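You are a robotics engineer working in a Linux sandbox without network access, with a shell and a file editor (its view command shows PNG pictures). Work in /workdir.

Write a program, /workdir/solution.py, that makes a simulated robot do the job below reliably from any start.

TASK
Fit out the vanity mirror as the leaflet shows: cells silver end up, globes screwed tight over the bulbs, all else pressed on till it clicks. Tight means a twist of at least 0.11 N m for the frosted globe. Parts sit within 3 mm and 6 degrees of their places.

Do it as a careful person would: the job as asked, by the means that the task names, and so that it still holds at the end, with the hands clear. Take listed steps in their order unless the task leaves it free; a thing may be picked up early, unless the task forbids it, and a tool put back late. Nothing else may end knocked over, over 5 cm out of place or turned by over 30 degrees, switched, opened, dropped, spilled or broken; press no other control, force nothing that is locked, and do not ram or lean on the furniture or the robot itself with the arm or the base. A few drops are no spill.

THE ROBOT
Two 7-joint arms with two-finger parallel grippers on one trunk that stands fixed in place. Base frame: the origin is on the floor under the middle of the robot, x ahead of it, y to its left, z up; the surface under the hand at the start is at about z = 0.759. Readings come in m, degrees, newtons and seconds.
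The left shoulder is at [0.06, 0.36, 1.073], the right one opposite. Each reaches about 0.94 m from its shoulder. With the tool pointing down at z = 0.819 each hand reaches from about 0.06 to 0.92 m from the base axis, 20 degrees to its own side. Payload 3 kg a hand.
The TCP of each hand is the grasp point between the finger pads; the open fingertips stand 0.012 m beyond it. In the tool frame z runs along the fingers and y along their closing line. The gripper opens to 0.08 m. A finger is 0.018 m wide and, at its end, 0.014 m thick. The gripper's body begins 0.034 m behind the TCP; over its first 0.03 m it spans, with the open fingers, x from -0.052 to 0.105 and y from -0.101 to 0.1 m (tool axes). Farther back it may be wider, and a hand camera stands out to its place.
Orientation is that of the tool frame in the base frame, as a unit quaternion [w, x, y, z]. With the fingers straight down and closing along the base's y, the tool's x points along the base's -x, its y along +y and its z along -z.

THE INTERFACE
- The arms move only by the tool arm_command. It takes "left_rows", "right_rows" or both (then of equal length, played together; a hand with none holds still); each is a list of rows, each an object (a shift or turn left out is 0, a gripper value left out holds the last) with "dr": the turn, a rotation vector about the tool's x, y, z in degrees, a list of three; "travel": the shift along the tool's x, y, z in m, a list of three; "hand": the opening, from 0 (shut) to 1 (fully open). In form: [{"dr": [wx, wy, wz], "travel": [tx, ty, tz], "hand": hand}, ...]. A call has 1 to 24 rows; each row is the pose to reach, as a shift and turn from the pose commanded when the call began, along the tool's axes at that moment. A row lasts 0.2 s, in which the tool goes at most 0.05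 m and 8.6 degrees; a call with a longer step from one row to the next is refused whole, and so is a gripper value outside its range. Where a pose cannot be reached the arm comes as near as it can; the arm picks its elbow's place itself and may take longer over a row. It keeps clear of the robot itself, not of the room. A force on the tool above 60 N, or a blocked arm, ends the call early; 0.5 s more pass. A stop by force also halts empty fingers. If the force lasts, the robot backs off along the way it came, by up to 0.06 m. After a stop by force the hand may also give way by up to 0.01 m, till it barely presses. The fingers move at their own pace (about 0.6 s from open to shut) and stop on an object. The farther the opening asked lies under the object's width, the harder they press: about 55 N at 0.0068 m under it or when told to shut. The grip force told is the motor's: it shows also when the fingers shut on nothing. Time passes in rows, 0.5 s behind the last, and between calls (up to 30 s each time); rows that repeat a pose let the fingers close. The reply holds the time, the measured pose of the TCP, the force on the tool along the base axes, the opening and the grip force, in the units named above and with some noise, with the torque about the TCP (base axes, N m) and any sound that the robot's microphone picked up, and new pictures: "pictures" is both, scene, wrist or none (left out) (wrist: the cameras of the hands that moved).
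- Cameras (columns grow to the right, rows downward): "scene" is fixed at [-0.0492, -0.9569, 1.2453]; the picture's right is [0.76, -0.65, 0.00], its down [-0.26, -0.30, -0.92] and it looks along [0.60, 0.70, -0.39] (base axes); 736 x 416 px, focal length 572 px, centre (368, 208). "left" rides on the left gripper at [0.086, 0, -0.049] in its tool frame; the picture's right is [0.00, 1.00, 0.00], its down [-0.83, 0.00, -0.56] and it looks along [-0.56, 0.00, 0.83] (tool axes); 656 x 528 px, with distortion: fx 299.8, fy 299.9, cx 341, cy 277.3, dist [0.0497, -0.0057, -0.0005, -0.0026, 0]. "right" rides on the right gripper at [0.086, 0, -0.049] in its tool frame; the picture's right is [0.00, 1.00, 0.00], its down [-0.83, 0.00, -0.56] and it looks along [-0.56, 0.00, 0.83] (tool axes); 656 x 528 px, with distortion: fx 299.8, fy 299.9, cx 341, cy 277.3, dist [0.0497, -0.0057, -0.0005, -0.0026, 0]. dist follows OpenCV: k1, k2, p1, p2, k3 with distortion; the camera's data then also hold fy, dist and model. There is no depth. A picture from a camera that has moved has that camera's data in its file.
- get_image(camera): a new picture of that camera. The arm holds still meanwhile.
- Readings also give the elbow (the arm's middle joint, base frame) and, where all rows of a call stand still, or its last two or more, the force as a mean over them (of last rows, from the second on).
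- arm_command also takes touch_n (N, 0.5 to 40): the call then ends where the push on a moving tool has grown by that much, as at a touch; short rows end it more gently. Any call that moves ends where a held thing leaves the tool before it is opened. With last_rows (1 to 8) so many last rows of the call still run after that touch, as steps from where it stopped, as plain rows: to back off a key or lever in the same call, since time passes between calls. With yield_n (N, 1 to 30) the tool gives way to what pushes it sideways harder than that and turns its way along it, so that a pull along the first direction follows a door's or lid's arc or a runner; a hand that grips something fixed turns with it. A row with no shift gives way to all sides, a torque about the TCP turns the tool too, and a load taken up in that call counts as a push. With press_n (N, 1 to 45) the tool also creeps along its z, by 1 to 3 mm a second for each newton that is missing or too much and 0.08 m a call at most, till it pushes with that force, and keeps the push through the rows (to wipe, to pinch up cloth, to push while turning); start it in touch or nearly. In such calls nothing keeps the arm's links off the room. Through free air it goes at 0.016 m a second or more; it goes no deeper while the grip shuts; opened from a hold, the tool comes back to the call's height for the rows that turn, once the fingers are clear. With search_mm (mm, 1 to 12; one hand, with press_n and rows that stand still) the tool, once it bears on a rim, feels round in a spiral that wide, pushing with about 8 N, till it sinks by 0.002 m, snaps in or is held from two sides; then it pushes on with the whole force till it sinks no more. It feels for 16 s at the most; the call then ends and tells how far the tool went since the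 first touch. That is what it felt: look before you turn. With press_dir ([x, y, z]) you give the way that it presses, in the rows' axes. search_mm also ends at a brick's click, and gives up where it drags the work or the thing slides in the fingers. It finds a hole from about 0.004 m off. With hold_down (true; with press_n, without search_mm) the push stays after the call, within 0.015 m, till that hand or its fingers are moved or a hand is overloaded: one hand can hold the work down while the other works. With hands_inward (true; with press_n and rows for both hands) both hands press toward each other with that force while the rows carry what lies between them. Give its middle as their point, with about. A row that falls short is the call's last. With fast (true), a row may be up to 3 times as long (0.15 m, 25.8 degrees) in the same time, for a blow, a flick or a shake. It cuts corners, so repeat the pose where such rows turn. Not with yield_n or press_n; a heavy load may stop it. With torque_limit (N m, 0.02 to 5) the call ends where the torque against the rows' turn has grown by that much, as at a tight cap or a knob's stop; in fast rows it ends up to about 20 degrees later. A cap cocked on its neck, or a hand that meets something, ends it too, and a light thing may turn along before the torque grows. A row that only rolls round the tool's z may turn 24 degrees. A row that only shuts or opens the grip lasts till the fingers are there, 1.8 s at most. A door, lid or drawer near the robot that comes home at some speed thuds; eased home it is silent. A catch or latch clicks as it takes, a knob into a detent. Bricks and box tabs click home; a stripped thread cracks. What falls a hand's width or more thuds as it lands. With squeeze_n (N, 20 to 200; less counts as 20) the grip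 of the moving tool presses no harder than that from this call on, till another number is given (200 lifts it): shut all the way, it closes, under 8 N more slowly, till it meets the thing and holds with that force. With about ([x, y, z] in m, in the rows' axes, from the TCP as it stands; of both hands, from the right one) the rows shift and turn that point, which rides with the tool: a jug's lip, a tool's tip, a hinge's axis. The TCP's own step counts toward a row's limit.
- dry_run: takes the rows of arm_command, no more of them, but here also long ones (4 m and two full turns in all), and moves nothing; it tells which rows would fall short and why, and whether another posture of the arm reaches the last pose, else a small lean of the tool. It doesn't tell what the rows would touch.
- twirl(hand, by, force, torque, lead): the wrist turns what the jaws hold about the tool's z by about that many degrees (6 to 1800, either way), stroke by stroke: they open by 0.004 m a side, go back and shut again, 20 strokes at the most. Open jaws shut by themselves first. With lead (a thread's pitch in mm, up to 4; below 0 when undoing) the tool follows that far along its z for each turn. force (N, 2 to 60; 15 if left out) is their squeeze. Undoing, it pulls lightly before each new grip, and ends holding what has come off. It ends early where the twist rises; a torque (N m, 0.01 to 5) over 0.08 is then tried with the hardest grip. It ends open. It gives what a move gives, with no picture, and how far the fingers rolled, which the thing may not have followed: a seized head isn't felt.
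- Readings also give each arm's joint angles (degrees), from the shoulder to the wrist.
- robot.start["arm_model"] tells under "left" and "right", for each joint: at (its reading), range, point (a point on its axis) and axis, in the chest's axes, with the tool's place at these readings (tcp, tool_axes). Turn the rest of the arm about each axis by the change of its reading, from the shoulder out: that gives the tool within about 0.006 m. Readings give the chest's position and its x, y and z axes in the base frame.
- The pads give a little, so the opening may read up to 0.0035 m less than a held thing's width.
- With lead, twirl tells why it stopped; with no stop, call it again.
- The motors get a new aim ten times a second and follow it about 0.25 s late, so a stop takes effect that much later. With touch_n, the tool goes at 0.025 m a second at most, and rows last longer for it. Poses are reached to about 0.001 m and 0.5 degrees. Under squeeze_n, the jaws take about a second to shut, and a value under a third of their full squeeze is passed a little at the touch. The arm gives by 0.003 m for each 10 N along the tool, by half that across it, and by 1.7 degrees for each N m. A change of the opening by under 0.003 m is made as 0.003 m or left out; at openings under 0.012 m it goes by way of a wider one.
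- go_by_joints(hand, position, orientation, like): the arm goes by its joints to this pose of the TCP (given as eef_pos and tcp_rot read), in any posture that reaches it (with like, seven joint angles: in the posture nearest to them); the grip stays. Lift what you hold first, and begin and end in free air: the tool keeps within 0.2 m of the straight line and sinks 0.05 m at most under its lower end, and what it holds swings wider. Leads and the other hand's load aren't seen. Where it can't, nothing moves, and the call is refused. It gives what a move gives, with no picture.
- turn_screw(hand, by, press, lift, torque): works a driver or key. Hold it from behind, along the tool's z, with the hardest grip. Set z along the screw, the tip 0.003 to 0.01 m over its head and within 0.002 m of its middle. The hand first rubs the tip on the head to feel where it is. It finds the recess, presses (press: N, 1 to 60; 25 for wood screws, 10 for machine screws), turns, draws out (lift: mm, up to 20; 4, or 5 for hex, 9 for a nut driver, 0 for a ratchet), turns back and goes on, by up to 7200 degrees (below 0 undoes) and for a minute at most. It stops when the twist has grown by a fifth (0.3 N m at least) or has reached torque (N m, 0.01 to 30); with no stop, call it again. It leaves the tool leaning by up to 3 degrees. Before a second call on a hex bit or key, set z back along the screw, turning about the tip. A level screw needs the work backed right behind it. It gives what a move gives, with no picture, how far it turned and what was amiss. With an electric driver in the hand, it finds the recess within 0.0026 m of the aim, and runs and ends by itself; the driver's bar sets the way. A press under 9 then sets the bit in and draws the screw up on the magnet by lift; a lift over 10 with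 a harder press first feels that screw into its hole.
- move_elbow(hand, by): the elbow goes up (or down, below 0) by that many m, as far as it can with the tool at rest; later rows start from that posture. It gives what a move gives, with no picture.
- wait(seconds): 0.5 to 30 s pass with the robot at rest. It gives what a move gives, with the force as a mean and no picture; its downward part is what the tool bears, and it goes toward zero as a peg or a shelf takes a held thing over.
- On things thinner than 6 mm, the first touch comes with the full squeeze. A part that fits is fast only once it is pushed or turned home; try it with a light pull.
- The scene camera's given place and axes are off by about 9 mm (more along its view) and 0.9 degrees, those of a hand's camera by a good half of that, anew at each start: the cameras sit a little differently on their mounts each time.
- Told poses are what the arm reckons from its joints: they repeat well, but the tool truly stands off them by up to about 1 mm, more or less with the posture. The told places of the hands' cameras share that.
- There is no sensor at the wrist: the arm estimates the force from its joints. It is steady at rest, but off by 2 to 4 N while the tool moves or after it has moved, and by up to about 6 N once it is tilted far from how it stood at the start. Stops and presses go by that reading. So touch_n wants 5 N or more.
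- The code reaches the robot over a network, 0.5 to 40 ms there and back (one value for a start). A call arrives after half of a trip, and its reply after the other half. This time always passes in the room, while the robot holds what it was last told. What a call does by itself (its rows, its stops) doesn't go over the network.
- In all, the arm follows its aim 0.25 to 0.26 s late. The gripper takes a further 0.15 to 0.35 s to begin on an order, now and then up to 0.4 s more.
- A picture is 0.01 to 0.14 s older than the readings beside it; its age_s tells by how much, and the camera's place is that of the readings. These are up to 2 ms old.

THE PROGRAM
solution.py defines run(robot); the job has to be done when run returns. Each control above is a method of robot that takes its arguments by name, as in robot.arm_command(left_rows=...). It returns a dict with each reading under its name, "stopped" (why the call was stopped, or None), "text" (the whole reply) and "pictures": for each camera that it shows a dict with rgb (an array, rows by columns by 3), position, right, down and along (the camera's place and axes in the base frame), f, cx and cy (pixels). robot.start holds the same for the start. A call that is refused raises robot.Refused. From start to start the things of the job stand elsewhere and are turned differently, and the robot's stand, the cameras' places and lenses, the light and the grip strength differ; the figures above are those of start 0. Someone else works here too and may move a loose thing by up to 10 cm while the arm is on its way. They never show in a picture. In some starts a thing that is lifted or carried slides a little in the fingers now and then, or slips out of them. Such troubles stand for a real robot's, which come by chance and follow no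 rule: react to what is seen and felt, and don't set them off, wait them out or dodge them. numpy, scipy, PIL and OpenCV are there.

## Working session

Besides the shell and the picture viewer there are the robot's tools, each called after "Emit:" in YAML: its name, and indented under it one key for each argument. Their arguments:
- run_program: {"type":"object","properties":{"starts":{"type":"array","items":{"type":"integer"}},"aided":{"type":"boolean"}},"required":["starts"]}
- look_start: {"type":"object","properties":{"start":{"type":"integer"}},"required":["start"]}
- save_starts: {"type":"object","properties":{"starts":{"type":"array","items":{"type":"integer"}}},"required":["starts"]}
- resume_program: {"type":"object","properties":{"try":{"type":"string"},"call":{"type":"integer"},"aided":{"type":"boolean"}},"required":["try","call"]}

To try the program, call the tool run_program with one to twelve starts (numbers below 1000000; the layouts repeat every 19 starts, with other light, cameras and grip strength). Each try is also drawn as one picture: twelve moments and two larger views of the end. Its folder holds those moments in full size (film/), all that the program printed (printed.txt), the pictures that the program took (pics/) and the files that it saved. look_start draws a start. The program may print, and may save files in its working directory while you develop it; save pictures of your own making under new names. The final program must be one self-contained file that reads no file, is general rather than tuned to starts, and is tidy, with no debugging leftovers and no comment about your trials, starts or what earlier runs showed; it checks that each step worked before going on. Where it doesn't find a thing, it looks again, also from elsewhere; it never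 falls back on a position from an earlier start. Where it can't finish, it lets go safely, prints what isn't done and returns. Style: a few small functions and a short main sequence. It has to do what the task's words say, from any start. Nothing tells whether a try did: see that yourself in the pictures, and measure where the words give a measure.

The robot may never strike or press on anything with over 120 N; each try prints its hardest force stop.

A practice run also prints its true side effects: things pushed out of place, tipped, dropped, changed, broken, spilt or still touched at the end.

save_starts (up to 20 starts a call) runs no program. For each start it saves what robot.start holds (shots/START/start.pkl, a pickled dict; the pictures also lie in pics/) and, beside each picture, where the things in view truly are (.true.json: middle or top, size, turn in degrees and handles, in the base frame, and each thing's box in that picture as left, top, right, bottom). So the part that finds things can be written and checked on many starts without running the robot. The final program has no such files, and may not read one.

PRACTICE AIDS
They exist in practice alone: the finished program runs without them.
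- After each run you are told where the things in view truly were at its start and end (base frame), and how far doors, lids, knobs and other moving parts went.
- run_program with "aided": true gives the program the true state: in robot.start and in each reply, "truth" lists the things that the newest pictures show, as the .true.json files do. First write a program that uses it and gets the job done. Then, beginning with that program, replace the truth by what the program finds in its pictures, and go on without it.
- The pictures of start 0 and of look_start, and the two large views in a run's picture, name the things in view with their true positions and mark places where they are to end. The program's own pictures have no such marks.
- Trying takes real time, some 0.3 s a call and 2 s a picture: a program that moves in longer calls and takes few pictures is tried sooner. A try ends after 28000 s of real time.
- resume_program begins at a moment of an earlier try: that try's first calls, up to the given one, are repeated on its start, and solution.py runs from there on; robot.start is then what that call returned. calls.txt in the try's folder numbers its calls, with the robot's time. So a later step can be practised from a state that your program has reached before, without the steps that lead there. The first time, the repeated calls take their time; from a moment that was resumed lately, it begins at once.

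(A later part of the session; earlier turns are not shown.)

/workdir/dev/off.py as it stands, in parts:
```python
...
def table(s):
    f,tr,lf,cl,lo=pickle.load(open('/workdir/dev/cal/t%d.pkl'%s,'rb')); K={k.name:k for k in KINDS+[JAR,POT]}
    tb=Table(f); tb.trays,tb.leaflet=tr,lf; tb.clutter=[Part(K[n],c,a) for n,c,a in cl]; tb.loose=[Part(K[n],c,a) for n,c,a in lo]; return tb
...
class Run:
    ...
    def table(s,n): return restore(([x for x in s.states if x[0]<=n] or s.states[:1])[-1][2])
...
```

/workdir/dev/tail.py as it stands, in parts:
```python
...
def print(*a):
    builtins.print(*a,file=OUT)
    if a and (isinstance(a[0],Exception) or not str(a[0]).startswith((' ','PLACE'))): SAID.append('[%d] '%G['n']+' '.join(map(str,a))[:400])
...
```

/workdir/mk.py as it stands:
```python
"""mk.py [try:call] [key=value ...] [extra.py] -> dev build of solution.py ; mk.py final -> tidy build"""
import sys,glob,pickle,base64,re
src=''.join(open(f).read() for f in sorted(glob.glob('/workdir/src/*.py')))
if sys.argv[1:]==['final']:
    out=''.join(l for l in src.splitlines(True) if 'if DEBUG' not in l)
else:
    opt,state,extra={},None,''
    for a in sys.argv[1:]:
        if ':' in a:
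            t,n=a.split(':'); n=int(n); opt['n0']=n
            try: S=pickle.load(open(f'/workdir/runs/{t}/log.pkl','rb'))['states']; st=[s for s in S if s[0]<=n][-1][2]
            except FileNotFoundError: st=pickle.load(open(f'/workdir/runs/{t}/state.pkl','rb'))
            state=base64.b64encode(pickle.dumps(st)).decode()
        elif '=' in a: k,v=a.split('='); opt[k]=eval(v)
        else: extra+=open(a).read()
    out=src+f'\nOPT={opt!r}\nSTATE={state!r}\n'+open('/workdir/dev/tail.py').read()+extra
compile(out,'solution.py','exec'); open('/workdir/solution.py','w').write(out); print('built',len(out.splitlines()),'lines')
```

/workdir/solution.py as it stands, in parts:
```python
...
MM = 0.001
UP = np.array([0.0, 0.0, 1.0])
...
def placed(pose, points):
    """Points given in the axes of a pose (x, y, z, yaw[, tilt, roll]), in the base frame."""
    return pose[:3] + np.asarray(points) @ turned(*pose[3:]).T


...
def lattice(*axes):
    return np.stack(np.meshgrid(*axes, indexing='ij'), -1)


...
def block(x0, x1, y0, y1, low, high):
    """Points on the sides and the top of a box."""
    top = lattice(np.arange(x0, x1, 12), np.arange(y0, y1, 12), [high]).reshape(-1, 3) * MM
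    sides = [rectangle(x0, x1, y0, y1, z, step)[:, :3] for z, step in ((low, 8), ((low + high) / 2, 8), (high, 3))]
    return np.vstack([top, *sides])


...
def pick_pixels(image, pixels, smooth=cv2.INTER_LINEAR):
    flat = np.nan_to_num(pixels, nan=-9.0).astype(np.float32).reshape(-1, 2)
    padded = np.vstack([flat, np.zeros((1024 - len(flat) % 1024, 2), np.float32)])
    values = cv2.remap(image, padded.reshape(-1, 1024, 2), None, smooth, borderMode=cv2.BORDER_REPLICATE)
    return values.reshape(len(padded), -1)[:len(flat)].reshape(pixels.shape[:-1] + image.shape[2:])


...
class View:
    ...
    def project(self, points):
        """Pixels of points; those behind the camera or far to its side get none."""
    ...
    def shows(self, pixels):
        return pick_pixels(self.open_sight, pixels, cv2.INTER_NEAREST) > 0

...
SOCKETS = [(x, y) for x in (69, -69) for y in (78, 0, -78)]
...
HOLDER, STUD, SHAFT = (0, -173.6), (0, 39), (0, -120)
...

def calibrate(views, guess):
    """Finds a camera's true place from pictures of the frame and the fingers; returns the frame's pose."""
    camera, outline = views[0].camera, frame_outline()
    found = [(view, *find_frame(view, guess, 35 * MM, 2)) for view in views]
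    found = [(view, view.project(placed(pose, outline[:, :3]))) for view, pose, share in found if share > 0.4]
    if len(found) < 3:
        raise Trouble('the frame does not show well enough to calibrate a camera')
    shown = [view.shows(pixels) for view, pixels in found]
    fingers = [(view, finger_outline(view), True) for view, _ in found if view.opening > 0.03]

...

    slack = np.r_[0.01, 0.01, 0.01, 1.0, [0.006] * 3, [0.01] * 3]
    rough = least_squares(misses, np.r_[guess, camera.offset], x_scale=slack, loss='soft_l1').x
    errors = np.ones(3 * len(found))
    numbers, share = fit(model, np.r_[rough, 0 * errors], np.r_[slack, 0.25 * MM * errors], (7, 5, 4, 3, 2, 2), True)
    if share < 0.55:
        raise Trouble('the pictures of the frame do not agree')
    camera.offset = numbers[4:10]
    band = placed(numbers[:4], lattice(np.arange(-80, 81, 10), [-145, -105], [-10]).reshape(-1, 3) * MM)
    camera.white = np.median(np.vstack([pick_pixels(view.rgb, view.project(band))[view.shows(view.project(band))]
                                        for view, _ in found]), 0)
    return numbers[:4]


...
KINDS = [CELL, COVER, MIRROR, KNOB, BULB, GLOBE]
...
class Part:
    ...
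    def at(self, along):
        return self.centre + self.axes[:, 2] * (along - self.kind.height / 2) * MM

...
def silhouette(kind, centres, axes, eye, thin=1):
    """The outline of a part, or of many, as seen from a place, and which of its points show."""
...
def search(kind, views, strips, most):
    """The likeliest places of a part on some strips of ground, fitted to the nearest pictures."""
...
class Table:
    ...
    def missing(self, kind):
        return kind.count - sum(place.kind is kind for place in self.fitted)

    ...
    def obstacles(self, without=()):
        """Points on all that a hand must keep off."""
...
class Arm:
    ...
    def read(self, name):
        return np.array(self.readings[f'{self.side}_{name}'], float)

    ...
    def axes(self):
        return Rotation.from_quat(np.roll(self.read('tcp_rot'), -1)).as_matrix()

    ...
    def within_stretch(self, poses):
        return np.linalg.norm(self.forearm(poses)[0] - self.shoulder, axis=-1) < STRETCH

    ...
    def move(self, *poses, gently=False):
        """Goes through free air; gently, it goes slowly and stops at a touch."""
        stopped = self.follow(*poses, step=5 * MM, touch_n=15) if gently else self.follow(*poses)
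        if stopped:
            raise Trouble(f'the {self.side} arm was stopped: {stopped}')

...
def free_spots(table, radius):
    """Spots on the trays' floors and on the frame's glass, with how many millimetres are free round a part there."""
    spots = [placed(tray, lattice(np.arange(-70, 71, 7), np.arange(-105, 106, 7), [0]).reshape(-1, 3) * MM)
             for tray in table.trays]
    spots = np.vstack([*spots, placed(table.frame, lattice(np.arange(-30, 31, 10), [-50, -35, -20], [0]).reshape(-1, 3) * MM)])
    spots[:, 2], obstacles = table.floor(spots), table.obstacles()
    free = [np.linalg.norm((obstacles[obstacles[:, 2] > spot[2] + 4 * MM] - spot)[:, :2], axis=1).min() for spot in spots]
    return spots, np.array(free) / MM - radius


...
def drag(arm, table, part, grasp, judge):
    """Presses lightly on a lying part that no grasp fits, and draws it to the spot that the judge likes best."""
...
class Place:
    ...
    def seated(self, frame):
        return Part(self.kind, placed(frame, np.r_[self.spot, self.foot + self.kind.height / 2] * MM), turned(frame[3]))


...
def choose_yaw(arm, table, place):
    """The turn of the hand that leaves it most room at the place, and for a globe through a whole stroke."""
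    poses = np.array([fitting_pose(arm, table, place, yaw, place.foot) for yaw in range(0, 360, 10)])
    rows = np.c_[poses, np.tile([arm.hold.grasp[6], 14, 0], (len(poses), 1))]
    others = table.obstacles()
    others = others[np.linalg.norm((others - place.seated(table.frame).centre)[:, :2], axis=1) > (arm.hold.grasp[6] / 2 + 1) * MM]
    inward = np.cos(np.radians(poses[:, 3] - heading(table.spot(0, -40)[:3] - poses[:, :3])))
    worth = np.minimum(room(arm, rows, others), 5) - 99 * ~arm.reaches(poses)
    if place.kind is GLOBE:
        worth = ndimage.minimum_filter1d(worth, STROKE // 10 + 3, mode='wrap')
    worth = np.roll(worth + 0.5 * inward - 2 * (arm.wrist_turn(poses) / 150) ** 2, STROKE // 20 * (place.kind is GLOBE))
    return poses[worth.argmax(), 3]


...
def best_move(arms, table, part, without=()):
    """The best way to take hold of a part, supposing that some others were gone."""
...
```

```bash
cd /workdir && cat > dev/lint.py <<'E'
import ast,re,collections
src=open('/workdir/solution.py').read(); tree=ast.parse(src)
words=collections.Counter(re.findall(r'[A-Za-z_]\w*',src))
for n in ast.walk(tree):
    if isinstance(n,(ast.FunctionDef,ast.ClassDef)) and words[n.name]<2: print('unused def',n.name)
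    if isinstance(n,ast.FunctionDef):
        loads={x.id for x in ast.walk(n) if isinstance(x,ast.Name) and isinstance(x.ctx,ast.Load)}
        stores={x.id for x in ast.walk(n) if isinstance(x,ast.Name) and isinstance(x.ctx,ast.Store)}|{a.arg for a in n.args.args}
        for s in stores-loads-{'_','self'}: print('unused local',n.name,s)
        L=n.end_lineno-n.lineno+1
        if L>28: print('long',n.name,L)
for n in tree.body:
    if isinstance(n,ast.Assign):
        for x in ast.walk(n.targets[0]):
            if isinstance(x,ast.Name) and words[x.id]<2: print('unused const',x.id)
    if isinstance(n,(ast.Import,ast.ImportFrom)):
        for a in n.names:
            if words[a.asname or a.name]<2: print('unused import',a.name)
for i,l in enumerate(src.splitlines(),1):
    if len(l)>120: print(i,len(l),l.strip()[:200])
E
python dev/lint.py; grep -n "DEBUG\|truth\|open(" solution.py
```

```text
long calibrate 31
unused def run
362 122 spots=((26.5, 'yellow'), (13, 'pale')), rims=((3.9, 0.4, -1), (6.5, 9.2, -1), (6.3, 21.1, 0), (3.8, 30.7, 1)))
363 122 GLOBE = Kind('globe', 6, 39, 18.9, 11.7, tubes=((13.5, 1, 6),), spots=((21, 'pale'),), rims=((13.5, 0.4, -1),), ball=20.8)
394 124 radii = np.sqrt(np.maximum(kind.radius ** 2 - (levels - kind.ball) ** 2, radii ** 2 * (levels < kind.ball)))
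597 123 taken = np.linalg.norm(lattice(xs, ys)[:, :, None] - np.array([*SOCKETS, STUD, SHAFT, HOLDER]), axis=3).min(2) < 18
611 122 found = [part for kind in KINDS if self.missing(kind) for part in search(kind, views, strips, 3 * kind.count + 3)]
632 125 + [(view, *silhouette(part.kind, part.centre, part.axes, view.eye)) for part in parts for view in views])
668 122 solids += [placed(np.r_[jar.at(0), self.leaflet[3]], block(-85, -45, -24, 24, 0, 32)) for jar in self.clutter[:1]]
858 122 'left': [((40, 170, -33), 0.28, (0, 15, 0)), ((40, 360, -33), 0.28, (0, 15, 0)), ((50, 350, -33), 0.28, (180, 22, 0)),
1144 127 spots = np.vstack([*spots, placed(table.frame, lattice(np.arange(-30, 31, 10), [-50, -35, -20], [0]).reshape(-1, 3) * MM)])
1146 122 free = [np.linalg.norm((obstacles[obstacles[:, 2] > spot[2] + 4 * MM] - spot)[:, :2], axis=1).min() for spot in spots]
1154 123 worth = np.minimum(free, 20) / 5 - 2.5 * (spots[:, 2] > table.top + 0.01) - 2 * np.linalg.norm(spots - arm.tcp, axis=1)
1155 125 worth -= 8 * ~taker.within_stretch(np.c_[spots + 0.1 * UP, 0 * spots]) + 4 * ~arm.within_stretch(np.c_[spots, 0 * spots])
1257 123 SPIRAL = [(0, 0)] + [(1.2, angle) for angle in (180, 0, 120, 300, 240, 60)] + [(2.4, angle) for angle in range(0, 360, 40)]
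1280 130 others = others[np.linalg.norm((others - place.seated(table.frame).centre)[:, :2], axis=1) > (arm.hold.grasp[6] / 2 + 1) * MM]
1298 121 if np.linalg.norm(seen.centre - part.centre) > 1.7 * MM or seen.axes[:, 2] @ part.axes[:, 2] < np.cos(np.radians(3)):
1490 122 drag(arm, table, part, move.grasp, lambda there: getattr(best_move(arms, table, there, [part]), 'worth', -20))
```

```bash
cd /workdir && cat dev/ed.py && cat > /tmp/e.py <<'E'
import glob
def rep(old,new):
    hits=[f for f in glob.glob('/workdir/src/*.py') if old in open(f).read()]
    assert len(hits)==1,(old,hits)
    s=open(hits[0]).read(); assert s.count(old)==1,old
    open(hits[0],'w').write(s.replace(old,new))
rep("""            spots=((26.5, 'yellow'), (13, 'pale')), rims=((3.9,""","""            spots=((26.5, 'yellow'), (13, 'pale')),
            rims=((3.9,""")
rep("""spots=((21, 'pale'),), rims=((13.5, 0.4, -1),), ball=20.8)""","""spots=((21, 'pale'),), ball=20.8,
             rims=((13.5, 0.4, -1),))""")
rep("""                radii = np.sqrt(np.maximum(kind.radius ** 2 - (levels - kind.ball) ** 2, radii ** 2 * (levels < kind.ball)))
""","""                neck = radii * (levels < kind.ball)
                radii = np.sqrt(np.maximum(kind.radius ** 2 - (levels - kind.ball) ** 2, neck ** 2))
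""")
rep("""        taken = np.linalg.norm(lattice(xs, ys)[:, :, None] - np.array([*SOCKETS, STUD, SHAFT, HOLDER]), axis=3).min(2) < 18
""","""        seats = np.array([*SOCKETS, STUD, SHAFT, HOLDER])
        taken = np.linalg.norm(lattice(xs, ys)[:, :, None] - seats, axis=3).min(2) < 18
""")
rep("""        found = [part for kind in KINDS if self.missing(kind) for part in search(kind, views, strips, 3 * kind.count + 3)]
""","""        found = [part for kind in KINDS if self.missing(kind)
                 for part in search(kind, views, strips, 3 * kind.count + 3)]
""")
rep("""                    + [(view, *silhouette(part.kind, part.centre, part.axes, view.eye)) for part in parts for view in views])
""","""                    + [(view, *silhouette(part.kind, part.centre, part.axes, view.eye))
                       for part in parts for view in views])
""")
rep("""        solids += [placed(np.r_[jar.at(0), self.leaflet[3]], block(-85, -45, -24, 24, 0, 32)) for jar in self.clutter[:1]]
""","""        solids += [placed(np.r_[jar.at(0), self.leaflet[3]], block(-85, -45, -24, 24, 0, 32))
                   for jar in self.clutter[:1]]
""")
rep("""((40, 360, -33), 0.28, (0, 15, 0)), ((50, 350, -33), 0.28, (180, 22, 0)),
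             ((50, 170, -33), 0.28, (180, 22, 0)), ((50, -20, -33), 0.28, (180, 22, 0))],""","""((40, 360, -33), 0.28, (0, 15, 0)),
             ((50, 350, -33), 0.28, (180, 22, 0)), ((50, 170, -33), 0.28, (180, 22, 0)),
             ((50, -20, -33), 0.28, (180, 22, 0))],""")
rep("""    spots = [placed(tray, lattice(np.arange(-70, 71, 7), np.arange(-105, 106, 7), [0]).reshape(-1, 3) * MM)
             for tray in table.trays]
    spots = np.vstack([*spots, placed(table.frame, lattice(np.arange(-30, 31, 10), [-50, -35, -20], [0]).reshape(-1, 3) * MM)])
""","""    on_tray = lattice(np.arange(-70, 71, 7), np.arange(-105, 106, 7), [0]).reshape(-1, 3) * MM
    on_glass = lattice(np.arange(-30, 31, 10), [-50, -35, -20], [0]).reshape(-1, 3) * MM
    spots = np.vstack([*(placed(tray, on_tray) for tray in table.trays), placed(table.frame, on_glass)])
""")
rep("""    free = [np.linalg.norm((obstacles[obstacles[:, 2] > spot[2] + 4 * MM] - spot)[:, :2], axis=1).min() for spot in spots]
""","""    free = [np.linalg.norm((obstacles[obstacles[:, 2] > spot[2] + 4 * MM] - spot)[:, :2], axis=1).min()
            for spot in spots]
""")
rep("""    worth = np.minimum(free, 20) / 5 - 2.5 * (spots[:, 2] > table.top + 0.01) - 2 * np.linalg.norm(spots - arm.tcp, axis=1)
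    worth -= 8 * ~taker.within_stretch(np.c_[spots + 0.1 * UP, 0 * spots]) + 4 * ~arm.within_stretch(np.c_[spots, 0 * spots])
""","""    worth = np.minimum(free, 20) / 5 - 2 * np.linalg.norm(spots - arm.tcp, axis=1)
    worth -= 2.5 * (spots[:, 2] > table.top + 0.01) + 4 * ~arm.within_stretch(np.c_[spots, 0 * spots])
    worth -= 8 * ~taker.within_stretch(np.c_[spots + 0.1 * UP, 0 * spots])
""")
rep("""SPIRAL = [(0, 0)] + [(1.2, angle) for angle in (180, 0, 120, 300, 240, 60)] + [(2.4, angle) for angle in range(0, 360, 40)]
""","""SPIRAL = ([(0, 0)] + [(1.2, angle) for angle in (180, 0, 120, 300, 240, 60)]
          + [(2.4, angle) for angle in range(0, 360, 40)])
""")
rep("""    others = table.obstacles()
    others = others[np.linalg.norm((others - place.seated(table.frame).centre)[:, :2], axis=1) > (arm.hold.grasp[6] / 2 + 1) * MM]
""","""    others, centre = table.obstacles(), place.seated(table.frame).centre
    others = others[np.linalg.norm((others - centre)[:, :2], axis=1) > (arm.hold.grasp[6] / 2 + 1) * MM]
""")
rep("""    if np.linalg.norm(seen.centre - part.centre) > 1.7 * MM or seen.axes[:, 2] @ part.axes[:, 2] < np.cos(np.radians(3)):
""","""    leans = seen.axes[:, 2] @ part.axes[:, 2] < np.cos(np.radians(3))
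    if leans or np.linalg.norm(seen.centre - part.centre) > 1.7 * MM:
""")
rep("""            drag(arm, table, part, move.grasp, lambda there: getattr(best_move(arms, table, there, [part]), 'worth', -20))
""","""            drag(arm, table, part, move.grasp,
                 lambda there: getattr(best_move(arms, table, there, [part]), 'worth', -20))
""")
rep("""    band = placed(numbers[:4], lattice(np.arange(-80, 81, 10), [-145, -105], [-10]).reshape(-1, 3) * MM)
    camera.white = np.median(np.vstack([pick_pixels(view.rgb, view.project(band))[view.shows(view.project(band))]
                                        for view, _ in found]), 0)
    return numbers[:4]
""","""    camera.white = frame_colour([view for view, _ in found], numbers[:4])
    return numbers[:4]
""")
rep('''def calibrate(views, guess):
''','''def frame_colour(views, pose):
    """The colour in which pictures show the white band between the glass and the cell holder."""
    band = placed(pose, lattice(np.arange(-80, 81, 10), [-145, -105], [-10]).reshape(-1, 3) * MM)
    colours = [pick_pixels(view.rgb, view.project(band))[view.shows(view.project(band))] for view in views]
    return np.median(np.vstack(colours), 0)


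def calibrate(views, guess):
''')
E
python /tmp/e.py && python mk.py final && python dev/lint.py && cp solution.py dev/final_a.py && md5sum solution.py
```

```text
def sub(f,a,b):
    f='/workdir/'+f; s=open(f).read(); assert s.count(a)==1,(f,a,s.count(a)); open(f,'w').write(s.replace(a,b))
def between(f,a,b,new):
    f='/workdir/'+f; s=open(f).read(); i=s.index(a); j=s.index(b,i+1) if b else len(s); open(f,'w').write(s[:i]+new+s[j:])
built 1566 lines
long calibrate 29
unused def run
9153d769ac1d2aa7e6bb6d9803863871  solution.py
```

Emit:
run_program:
  starts: [63,64,65,66,67,68,69,70,71,72]

```text
start 63: the simulator could not run this start; take another

start 64: the program ran to its end; ended at 2337 s after 1046 calls; force stops 0; side effects: none; picture: runs/040_start64/film.png
truly, at the start (base frame, m): vanity mirror frame middle [0.567, 0.286, 0.787], turned -89.0 degrees; battery cell middle [0.537, 0.746, 0.792], turned -59.0 degrees; battery cell middle [0.624, 0.632, 0.797], turned 71.0 degrees; small bulb middle [0.494, 0.645, 0.779], turned 18.0 degrees; small bulb middle [0.532, 0.019, 0.779], turned -67.0 degrees; small bulb middle [0.541, 0.478, 0.779], turned -77.0 degrees; small bulb middle [0.649, -0.104, 0.779], turned -23.0 degrees; small bulb middle [0.64, 0.577, 0.779], turned -57.0 degrees; small bulb middle [0.486, 0.078, 0.774], turned 154.0 degrees; frosted globe middle [0.55, 0.671, 0.792], turned -81.0 degrees; frosted globe middle [0.58, 0.068, 0.792], turned -87.0 degrees; frosted globe middle [0.562, 0.592, 0.792], turned -81.0 degrees; frosted globe middle [0.583, -0.011, 0.792], turned -87.0 degrees; frosted globe middle [0.574, 0.513, 0.792], turned -81.0 degrees; frosted globe middle [0.587, -0.091, 0.792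], turned -87.0 degrees; battery cover middle [0.636, 0.523, 0.784], turned -81.0 degrees
truly, at the end (base frame, m): vanity mirror frame middle [0.566, 0.285, 0.787], turned -90.0 degrees; frosted globe middle [0.635, 0.248, 0.812], turned 139.0 degrees; frosted globe middle [0.497, 0.326, 0.812], turned 163.0 degrees; frosted globe middle [0.635, 0.404, 0.812], turned 88.0 degrees; frosted globe middle [0.635, 0.326, 0.812], turned 123.0 degrees; frosted globe middle [0.497, 0.404, 0.812], turned 80.0 degrees; frosted globe middle [0.497, 0.248, 0.812], turned -158.0 degrees; battery cover middle [0.566, 0.153, 0.813], turned -90.0 degrees; dimmer knob middle [0.566, 0.206, 0.799], turned -128.0 degrees; magnifying mirror middle [0.566, 0.365, 0.798], turned -97.0 degrees; vanity mirror leaflet middle [0.606, -0.366, 0.9], turned -87.0 degrees
the hand met something on its way to the bulb
the mirror is fitted out

start 65: the program ran to its end; ended at 2215 s after 958 calls; force stops 0; side effects: none; picture: runs/040_start65/film.png
truly, at the start (base frame, m): vanity mirror frame middle [0.518, 0.264, 0.78], turned -87.0 degrees; battery cell middle [0.568, 0.674, 0.791], turned 170.0 degrees; battery cell middle [0.567, 0.568, 0.791], turned -88.0 degrees; small bulb middle [0.614, -0.021, 0.772], turned 178.0 degrees; small bulb middle [0.629, 0.51, 0.767], turned 71.0 degrees; small bulb middle [0.43, 0.054, 0.767], turned -97.0 degrees; small bulb middle [0.436, 0.542, 0.772], turned -6.0 degrees; small bulb middle [0.597, -0.015, 0.772], turned -11.0 degrees; frosted globe middle [0.473, 0.721, 0.78], turned 174.0 degrees; frosted globe middle [0.476, -0.065, 0.785], turned 93.0 degrees; frosted globe middle [0.504, 0.576, 0.785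], turned -88.0 degrees; frosted globe middle [0.481, 0.02, 0.785], turned 74.0 degrees; frosted globe middle [0.507, 0.497, 0.785], turned -88.0 degrees; frosted globe middle [0.535, -0.115, 0.785], turned -92.0 degrees; battery cover middle [0.569, 0.498, 0.777], turned -88.0 degrees; dimmer knob middle [0.602, 0.023, 0.773], turned -92.0 degrees
truly, at the end (base frame, m): vanity mirror frame middle [0.518, 0.264, 0.78], turned -87.0 degrees; frosted globe middle [0.451, 0.223, 0.805], turned 86.0 degrees; frosted globe middle [0.584, 0.309, 0.805], turned -50.0 degrees; frosted globe middle [0.589, 0.231, 0.805], turned 132.0 degrees; frosted globe middle [0.446, 0.301, 0.805], turned -27.0 degrees; frosted globe middle [0.442, 0.379, 0.805], turned 111.0 degrees; frosted globe middle [0.58, 0.387, 0.805], turned 148.0 degrees; battery cover middle [0.526, 0.132, 0.807], turned -87.0 degrees; dimmer knob middle [0.523, 0.185, 0.792], turned -91.0 degrees; magnifying mirror middle [0.513, 0.344, 0.791], turned -2.0 degrees; vanity mirror leaflet middle [0.532, -0.394, 0.893], turned -90.0 degrees; left bulb tray middle [0.512, 0.577, 0.77], turned -88.0 degrees
the left arm was stopped: stopped in row 9 (left hand): the held thing left the tool; the commanded pose is now the measured one
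the cell slipped out of the fingers
the mirror is fitted out

start 66: the program ran to its end; ended at 2222 s after 998 calls; force stops 0; side effects: none; picture: runs/040_start66/film.png
truly, at the start (base frame, m): vanity mirror frame middle [0.512, 0.235, 0.783], turned -79.0 degrees; battery cell middle [0.483, 0.595, 0.793], turned -79.0 degrees; battery cell middle [0.494, 0.536, 0.793], turned -79.0 degrees; small bulb middle [0.348, 0.623, 0.774], turned -120.0 degrees; small bulb middle [0.476, -0.155, 0.769], turned -100.0 degrees; small bulb middle [0.554, 0.557, 0.769], turned -76.0 degrees; small bulb middle [0.461, -0.03, 0.769], turned -104.0 degrees; small bulb middle [0.384, 0.494, 0.774], turned -137.0 degrees; small bulb middle [0.469, -0.081, 0.769], turned 119.0 degrees; frosted globe middle [0.49, 0.643, 0.787], turned 89.0 degrees; frosted globe middle [0.55, 0.015, 0.787], turned -79.0 degrees; frosted globe middle [0.432, 0.534, 0.787], turned -79.0 degrees; frosted globe middle [0.638, -0.022, 0.787], turned -159.0 degrees; frosted globe middle [0.447, 0.456, 0.787], turned -79.0 degrees; frosted globe middle [0.58, -0.142, 0.787], turned -79.0 degrees; battery cover middle [0.508, 0.468, 0.78], turned -79.0 degrees
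truly, at the end (base frame, m): vanity mirror frame middle [0.511, 0.234, 0.783], turned -80.0 degrees; frosted globe middle [0.422, 0.339, 0.807], turned -61.0 degrees; frosted globe middle [0.572, 0.287, 0.807], turned 130.0 degrees; frosted globe middle [0.558, 0.364, 0.807], turned 90.0 degrees; frosted globe middle [0.436, 0.262, 0.807], turned 51.0 degrees; frosted globe middle [0.586, 0.21, 0.807], turned 161.0 degrees; frosted globe middle [0.45, 0.186, 0.807], turned -169.0 degrees; battery cover middle [0.535, 0.104, 0.809], turned -79.0 degrees; dimmer knob middle [0.525, 0.157, 0.794], turned -159.0 degrees; magnifying mirror middle [0.497, 0.313, 0.793], turned 0.0 degrees; left bulb tray middle [0.44, 0.536, 0.772], turned -79.0 degrees; vanity mirror leaflet middle [0.637, -0.411, 0.895], turned -78.0 degrees
the mirror is fitted out

start 67: the program ran to its end; ended at 2316 s after 1078 calls; force stops 0; side effects: none; picture: runs/040_start67/film.png
truly, at the start (base frame, m): vanity mirror frame middle [0.588, 0.159, 0.771], turned -100.0 degrees; battery cell middle [0.686, 0.566, 0.781], turned 73.0 degrees; battery cell middle [0.665, 0.446, 0.781], turned -97.0 degrees; small bulb middle [0.665, -0.039, 0.758], turned -98.0 degrees; small bulb middle [0.603, -0.267, 0.763], turned 58.0 degrees; small bulb middle [0.554, 0.428, 0.763], turned -87.0 degrees; small bulb middle [0.442, -0.142, 0.758], turned 39.0 degrees; frosted globe middle [0.614, 0.543, 0.776], turned -97.0 degrees; frosted globe middle [0.548, -0.078, 0.776], turned -98.0 degrees; frosted globe middle [0.604, 0.464, 0.776], turned -97.0 degrees; frosted globe middle [0.538, -0.158, 0.776], turned -98.0 degrees; frosted globe middle [0.594, 0.385,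 0.776], turned -97.0 degrees; frosted globe middle [0.47, -0.2, 0.776], turned 33.0 degrees; battery cover middle [0.656, 0.377, 0.768], turned -97.0 degrees; dimmer knob middle [0.652, -0.151, 0.759], turned -66.0 degrees; magnifying mirror middle [0.594, -0.206, 0.764], turned -98.0 degrees
truly, at the end (base frame, m): vanity mirror frame middle [0.59, 0.16, 0.771], turned -100.0 degrees; frosted globe middle [0.542, 0.289, 0.796], turned 94.0 degrees; frosted globe middle [0.651, 0.111, 0.796], turned -176.0 degrees; frosted globe middle [0.529, 0.212, 0.796], turned 104.0 degrees; frosted globe middle [0.665, 0.188, 0.796], turned -167.0 degrees; frosted globe middle [0.515, 0.135, 0.796], turned 154.0 degrees; frosted globe middle [0.678, 0.265, 0.796], turned -11.0 degrees; battery cover middle [0.566, 0.029, 0.797], turned -100.0 degrees; dimmer knob middle [0.576, 0.082, 0.783], turned -125.0 degrees; magnifying mirror middle [0.604, 0.239, 0.782], turned -158.0 degrees; vanity mirror leaflet middle [0.491, -0.515, 0.884], turned -97.0 degrees
truly, parts that move: brush washer button slides from 0 (shut) to 4 (open) mm: -0 at the start, -0 to -0 on the way, -0 at the end; brush washer disc turns from 0 (shut) to 360 (open) degrees: 0 at the start, 0 to 0 on the way, 0 at the end; pencil drawer slides from 0 (shut) to 343 (open) mm: 0 at the start, 0 to 0 on the way, 0 at the end
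the mirror is fitted out

start 68: the program ran to its end; ended at 3335 s after 1356 calls; force stops 0; side effects: none; picture: runs/040_start68/film.png
truly, at the start (base frame, m): vanity mirror frame middle [0.612, 0.205, 0.778], turned -95.0 degrees; battery cell middle [0.707, 0.572, 0.789], turned -96.0 degrees; battery cell middle [0.701, 0.512, 0.789], turned -96.0 degrees; small bulb middle [0.714, 0.621, 0.77], turned -1.0 degrees; small bulb middle [0.519, 0.006, 0.77], turned -19.0 degrees; small bulb middle [0.715, 0.477, 0.77], turned 132.0 degrees; small bulb middle [0.695, 0.007, 0.765], turned -91.0 degrees; small bulb middle [0.602, 0.38, 0.765], turned 136.0 degrees; small bulb middle [0.693, -0.066, 0.765], turned -95.0 degrees; frosted globe middle [0.649, 0.608, 0.783], turned -96.0 degrees; frosted globe middle [0.571, -0.016, 0.783], turned -92.0 degrees; frosted globe middle [0.64, 0.528, 0.783], turned -96.0 degrees; frosted globe middle [0.569, -0.096, 0.783], turned -92.0 degrees; frosted globe middle [0.632, 0.449, 0.783], turned -96.0 degrees; frosted globe middle [0.566, -0.176, 0.783], turned -92.0 degrees; battery cover middle [0.694, 0.442, 0.775], turned -96.0 degrees
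truly, at the end (base frame, m): vanity mirror frame middle [0.607, 0.207, 0.778], turned -98.0 degrees; frosted globe middle [0.67, 0.161, 0.803], turned 112.0 degrees; frosted globe middle [0.692, 0.316, 0.803], turned 107.0 degrees; frosted globe middle [0.681, 0.238, 0.803], turned 53.0 degrees; frosted globe middle [0.555, 0.335, 0.803], turned 126.0 degrees; frosted globe middle [0.544, 0.258, 0.803], turned 114.0 degrees; frosted globe middle [0.533, 0.18, 0.803], turned -179.0 degrees; battery cover middle [0.588, 0.076, 0.805], turned -98.0 degrees; dimmer knob middle [0.596, 0.129, 0.79], turned -115.0 degrees; magnifying mirror middle [0.618, 0.287, 0.789], turned -150.0 degrees; vanity mirror leaflet middle [0.526, -0.462, 0.891], turned -96.0 degrees
truly, parts that move: brush washer button slides from 0 (shut) to 4 (open) mm: -0 at the start, -0 to -0 on the way, -0 at the end; brush washer disc turns from 0 (shut) to 360 (open) degrees: 0 at the start, 0 to 0 on the way, 0 at the end; hair clip drawer slides from 0 (shut) to 343 (open) mm: 0 at the start, 0 to 0 on the way, 0 at the end; pencil drawer slides from 0 (shut) to 343 (open) mm: 0 at the start, 0 to 0 on the way, 0 at the end; compact drawer slides from 0 (shut) to 343 (open) mm: 0 at the start, 0 to 0 on the way, 0 at the end
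the left arm was stopped: stopped in row 2 (left hand): the held thing left the tool; the commanded pose is now the measured one
the bulb slipped out of the fingers
no bulb comes to hand
the mirror is fitted out

start 69: the program ran to its end; ended at 2401 s after 1090 calls; force stops 0; side effects: none; picture: runs/040_start69/film.png
truly, at the start (base frame, m): vanity mirror frame middle [0.535, 0.058, 0.789], turned -96.0 degrees; battery cell middle [0.643, 0.422, 0.799], turned -96.0 degrees; battery cell middle [0.637, 0.362, 0.799], turned -96.0 degrees; small bulb middle [0.588, -0.136, 0.78], turned -133.0 degrees; small bulb middle [0.608, 0.236, 0.775], turned -166.0 degrees; small bulb middle [0.581, -0.356, 0.78], turned 123.0 degrees; small bulb middle [0.686, 0.39, 0.775], turned 76.0 degrees; small bulb middle [0.418, -0.231, 0.775], turned 61.0 degrees; frosted globe middle [0.584, 0.458, 0.793], turned -96.0 degrees; frosted globe middle [0.521, -0.159, 0.793], turned -96.0 degrees; frosted globe middle [0.576, 0.378, 0.793], turned -96.0 degrees; frosted globe middle [0.513, -0.239, 0.793], turned -96.0 degrees; frosted globe middle [0.466, 0.308, 0.788], turned 174.0 degrees; frosted globe middle [0.505, -0.318, 0.793], turned -96.0 degrees; battery cover middle [0.63, 0.292, 0.786], turned -96.0 degrees; dimmer knob middle [0.639, -0.237, 0.777], turned 83.0 degrees
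truly, at the end (base frame, m): vanity mirror frame middle [0.535, 0.058, 0.789], turned -96.0 degrees; frosted globe middle [0.479, 0.183, 0.813], turned 84.0 degrees; frosted globe middle [0.599, 0.013, 0.813], turned -175.0 degrees; frosted globe middle [0.608, 0.091, 0.813], turned 55.0 degrees; frosted globe middle [0.616, 0.168, 0.813], turned 134.0 degrees; frosted globe middle [0.47, 0.106, 0.813], turned -6.0 degrees; frosted globe middle [0.462, 0.028, 0.813], turned -177.0 degrees; battery cover middle [0.52, -0.074, 0.815], turned -96.0 degrees; dimmer knob middle [0.526, -0.021, 0.8], turned -176.0 degrees; magnifying mirror middle [0.543, 0.137, 0.799], turned -176.0 degrees; vanity mirror leaflet middle [0.481, -0.597, 0.901], turned -95.0 degrees
truly, parts that move: brush washer button slides from 0 (shut) to 4 (open) mm: -0 at the start, -0 to -0 on the way, -0 at the end; brush washer disc turns from 0 (shut) to 360 (open) degrees: 0 at the start, 0 to 0 on the way, 0 at the end; pencil drawer slides from 0 (shut) to 343 (open) mm: 0 at the start, 0 to 0 on the way, 0 at the end
the fingers did not shut on the knob
the mirror is fitted out

start 70: the program ran to its end; ended at 2060 s after 1030 calls; force stops 0; side effects: none; picture: runs/040_start70/film.png
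truly, at the start (base frame, m): vanity mirror frame middle [0.596, 0.185, 0.776], turned -87.0 degrees; battery cell middle [0.681, 0.572, 0.787], turned 38.0 degrees; battery cell middle [0.672, 0.486, 0.787], turned -90.0 degrees; small bulb middle [0.718, 0.535, 0.763], turned -6.0 degrees; small bulb middle [0.514, -0.004, 0.763], turned 64.0 degrees; small bulb middle [0.516, 0.475, 0.763], turned 72.0 degrees; small bulb middle [0.514, -0.142, 0.763], turned 70.0 degrees; small bulb middle [0.558, 0.416, 0.777], turned -90.0 degrees; small bulb middle [0.686, -0.008, 0.768], turned 68.0 degrees; frosted globe middle [0.61, 0.576, 0.781], turned -90.0 degrees; frosted globe middle [0.614, -0.033, 0.781], turned -89.0 degrees; frosted globe middle [0.61, 0.496, 0.781], turned -90.0 degrees; frosted globe middle [0.615, -0.113, 0.781], turned -89.0 degrees; frosted globe middle [0.61, 0.416, 0.781], turned -90.0 degrees; frosted globe middle [0.616, -0.193, 0.781], turned -89.0 degrees; battery cover middle [0.672, 0.416, 0.773], turned -90.0 degrees
truly, at the end (base frame, m): vanity mirror frame middle [0.596, 0.185, 0.776], turned -87.0 degrees; small bulb middle [0.718, 0.535, 0.763], turned -6.0 degrees; small bulb middle [0.525, 0.223, 0.796], turned -42.0 degrees; small bulb middle [0.667, 0.151, 0.796], turned -150.0 degrees; small bulb middle [0.663, 0.229, 0.796], turned -108.0 degrees; small bulb middle [0.659, 0.307, 0.796], turned -135.0 degrees; small bulb middle [0.522, 0.301, 0.796], turned -16.0 degrees; frosted globe middle [0.61, 0.576, 0.781], turned -90.0 degrees; frosted globe middle [0.613, -0.032, 0.781], turned -89.0 degrees; frosted globe middle [0.61, 0.496, 0.781], turned -90.0 degrees; frosted globe middle [0.615, -0.112, 0.781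], turned -89.0 degrees; frosted globe middle [0.61, 0.416, 0.781], turned -90.0 degrees; frosted globe middle [0.616, -0.192, 0.781], turned -89.0 degrees; battery cover middle [0.602, 0.053, 0.803], turned -87.0 degrees; dimmer knob middle [0.599, 0.106, 0.788], turned -178.0 degrees; magnifying mirror middle [0.592, 0.265, 0.787], turned -157.0 degrees
no magnifying mirror shows
the hand met something on its way to the bulb
the hand met something on its way to the bulb
no bulb can be taken
no bulb can be taken
no bulb can be taken
no bulb can be taken
no bulb can be taken
no bulb can be taken
no bulb can be taken
no bulb can be taken
no bulb can be taken
no bulb can be taken
a bulb could not be fitted; not fitted: bulb, globe, globe, globe, globe, globe, globe

start 71: the program ran to its end; ended at 2194 s after 1036 calls; force stops 0; side effects: none; picture: runs/040_start71/film.png
truly, at the start (base frame, m): vanity mirror frame middle [0.64, 0.173, 0.789], turned -92.0 degrees; battery cell middle [0.711, 0.539, 0.799], turned -89.0 degrees; battery cell middle [0.712, 0.479, 0.799], turned -89.0 degrees; small bulb middle [0.595, 0.593, 0.781], turned -85.0 degrees; small bulb middle [0.532, -0.154, 0.775], turned 67.0 degrees; small bulb middle [0.594, 0.429, 0.78], turned -131.0 degrees; small bulb middle [0.699, -0.132, 0.78], turned -110.0 degrees; small bulb middle [0.545, 0.387, 0.775], turned -87.0 degrees; small bulb middle [0.588, -0.19, 0.78], turned 48.0 degrees; frosted globe middle [0.649, 0.568, 0.794], turned -89.0 degrees; frosted globe middle [0.536, -0.026, 0.789], turned 12.0 degrees; frosted globe middle [0.65, 0.488, 0.794], turned -89.0 degrees; frosted globe middle [0.638, -0.144, 0.794], turned -88.0 degrees; frosted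 globe middle [0.651, 0.408, 0.794], turned -89.0 degrees; frosted globe middle [0.64, -0.224, 0.794], turned -88.0 degrees; battery cover middle [0.713, 0.409, 0.786], turned -89.0 degrees
truly, at the end (base frame, m): vanity mirror frame middle [0.639, 0.172, 0.789], turned -92.0 degrees; frosted globe middle [0.575, 0.294, 0.814], turned 101.0 degrees; frosted globe middle [0.572, 0.216, 0.814], turned -179.0 degrees; frosted globe middle [0.71, 0.211, 0.814], turned 61.0 degrees; frosted globe middle [0.707, 0.133, 0.814], turned -169.0 degrees; frosted globe middle [0.713, 0.288, 0.814], turned 87.0 degrees; frosted globe middle [0.569, 0.138, 0.814], turned -158.0 degrees; battery cover middle [0.634, 0.04, 0.815], turned -92.0 degrees; dimmer knob middle [0.636, 0.093, 0.801], turned -9.0 degrees; magnifying mirror middle [0.642, 0.252, 0.799], turned -48.0 degrees; vanity mirror leaflet middle [0.626, -0.5, 0.902], turned -91.0 degrees
the mirror is fitted out

start 72: the program ran to its end; ended at 2395 s after 1033 calls; force stops 0; side effects: none; picture: runs/040_start72/film.png
truly, at the start (base frame, m): vanity mirror frame middle [0.601, 0.11, 0.781], turned -91.0 degrees; battery cell middle [0.659, 0.47, 0.791], turned -91.0 degrees; battery cell middle [0.658, 0.41, 0.791], turned -91.0 degrees; small bulb middle [0.669, 0.509, 0.773], turned -156.0 degrees; small bulb middle [0.654, -0.083, 0.773], turned -32.0 degrees; small bulb middle [0.71, 0.425, 0.768], turned -117.0 degrees; small bulb middle [0.562, -0.226, 0.773], turned 98.0 degrees; small bulb middle [0.675, 0.285, 0.768], turned -104.0 degrees; small bulb middle [0.563, -0.291, 0.773], turned 17.0 degrees; frosted globe middle [0.497, 0.505, 0.781], turned 0.0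 degrees; frosted globe middle [0.626, -0.11, 0.786], turned -96.0 degrees; frosted globe middle [0.596, 0.42, 0.786], turned -91.0 degrees; frosted globe middle [0.618, -0.19, 0.786], turned -96.0 degrees; frosted globe middle [0.595, 0.34, 0.786], turned -91.0 degrees; frosted globe middle [0.61, -0.269, 0.786], turned -96.0 degrees; battery cover middle [0.657, 0.34, 0.778], turned -91.0 degrees
truly, at the end (base frame, m): vanity mirror frame middle [0.601, 0.11, 0.781], turned -91.0 degrees; frosted globe middle [0.532, 0.152, 0.806], turned 170.0 degrees; frosted globe middle [0.67, 0.073, 0.806], turned 175.0 degrees; frosted globe middle [0.67, 0.151, 0.806], turned 69.0 degrees; frosted globe middle [0.671, 0.229, 0.806], turned 125.0 degrees; frosted globe middle [0.533, 0.23, 0.806], turned 120.0 degrees; frosted globe middle [0.532, 0.074, 0.806], turned 144.0 degrees; battery cover middle [0.6, -0.022, 0.807], turned -91.0 degrees; dimmer knob middle [0.6, 0.031, 0.793], turned 157.0 degrees; magnifying mirror middle [0.602, 0.19, 0.792], turned 174.0 degrees; vanity mirror leaflet middle [0.593, -0.555, 0.894], turned -91.0 degrees
the left arm was stopped: stopped in row 10 (left hand): the held thing left the tool; the commanded pose is now the measured one
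the bulb slipped out of the fingers
the left arm was stopped: stopped in row 7 (left hand): the held thing left the tool; the commanded pose is now the measured one
the bulb slipped out of the fingers
the mirror is fitted out
```

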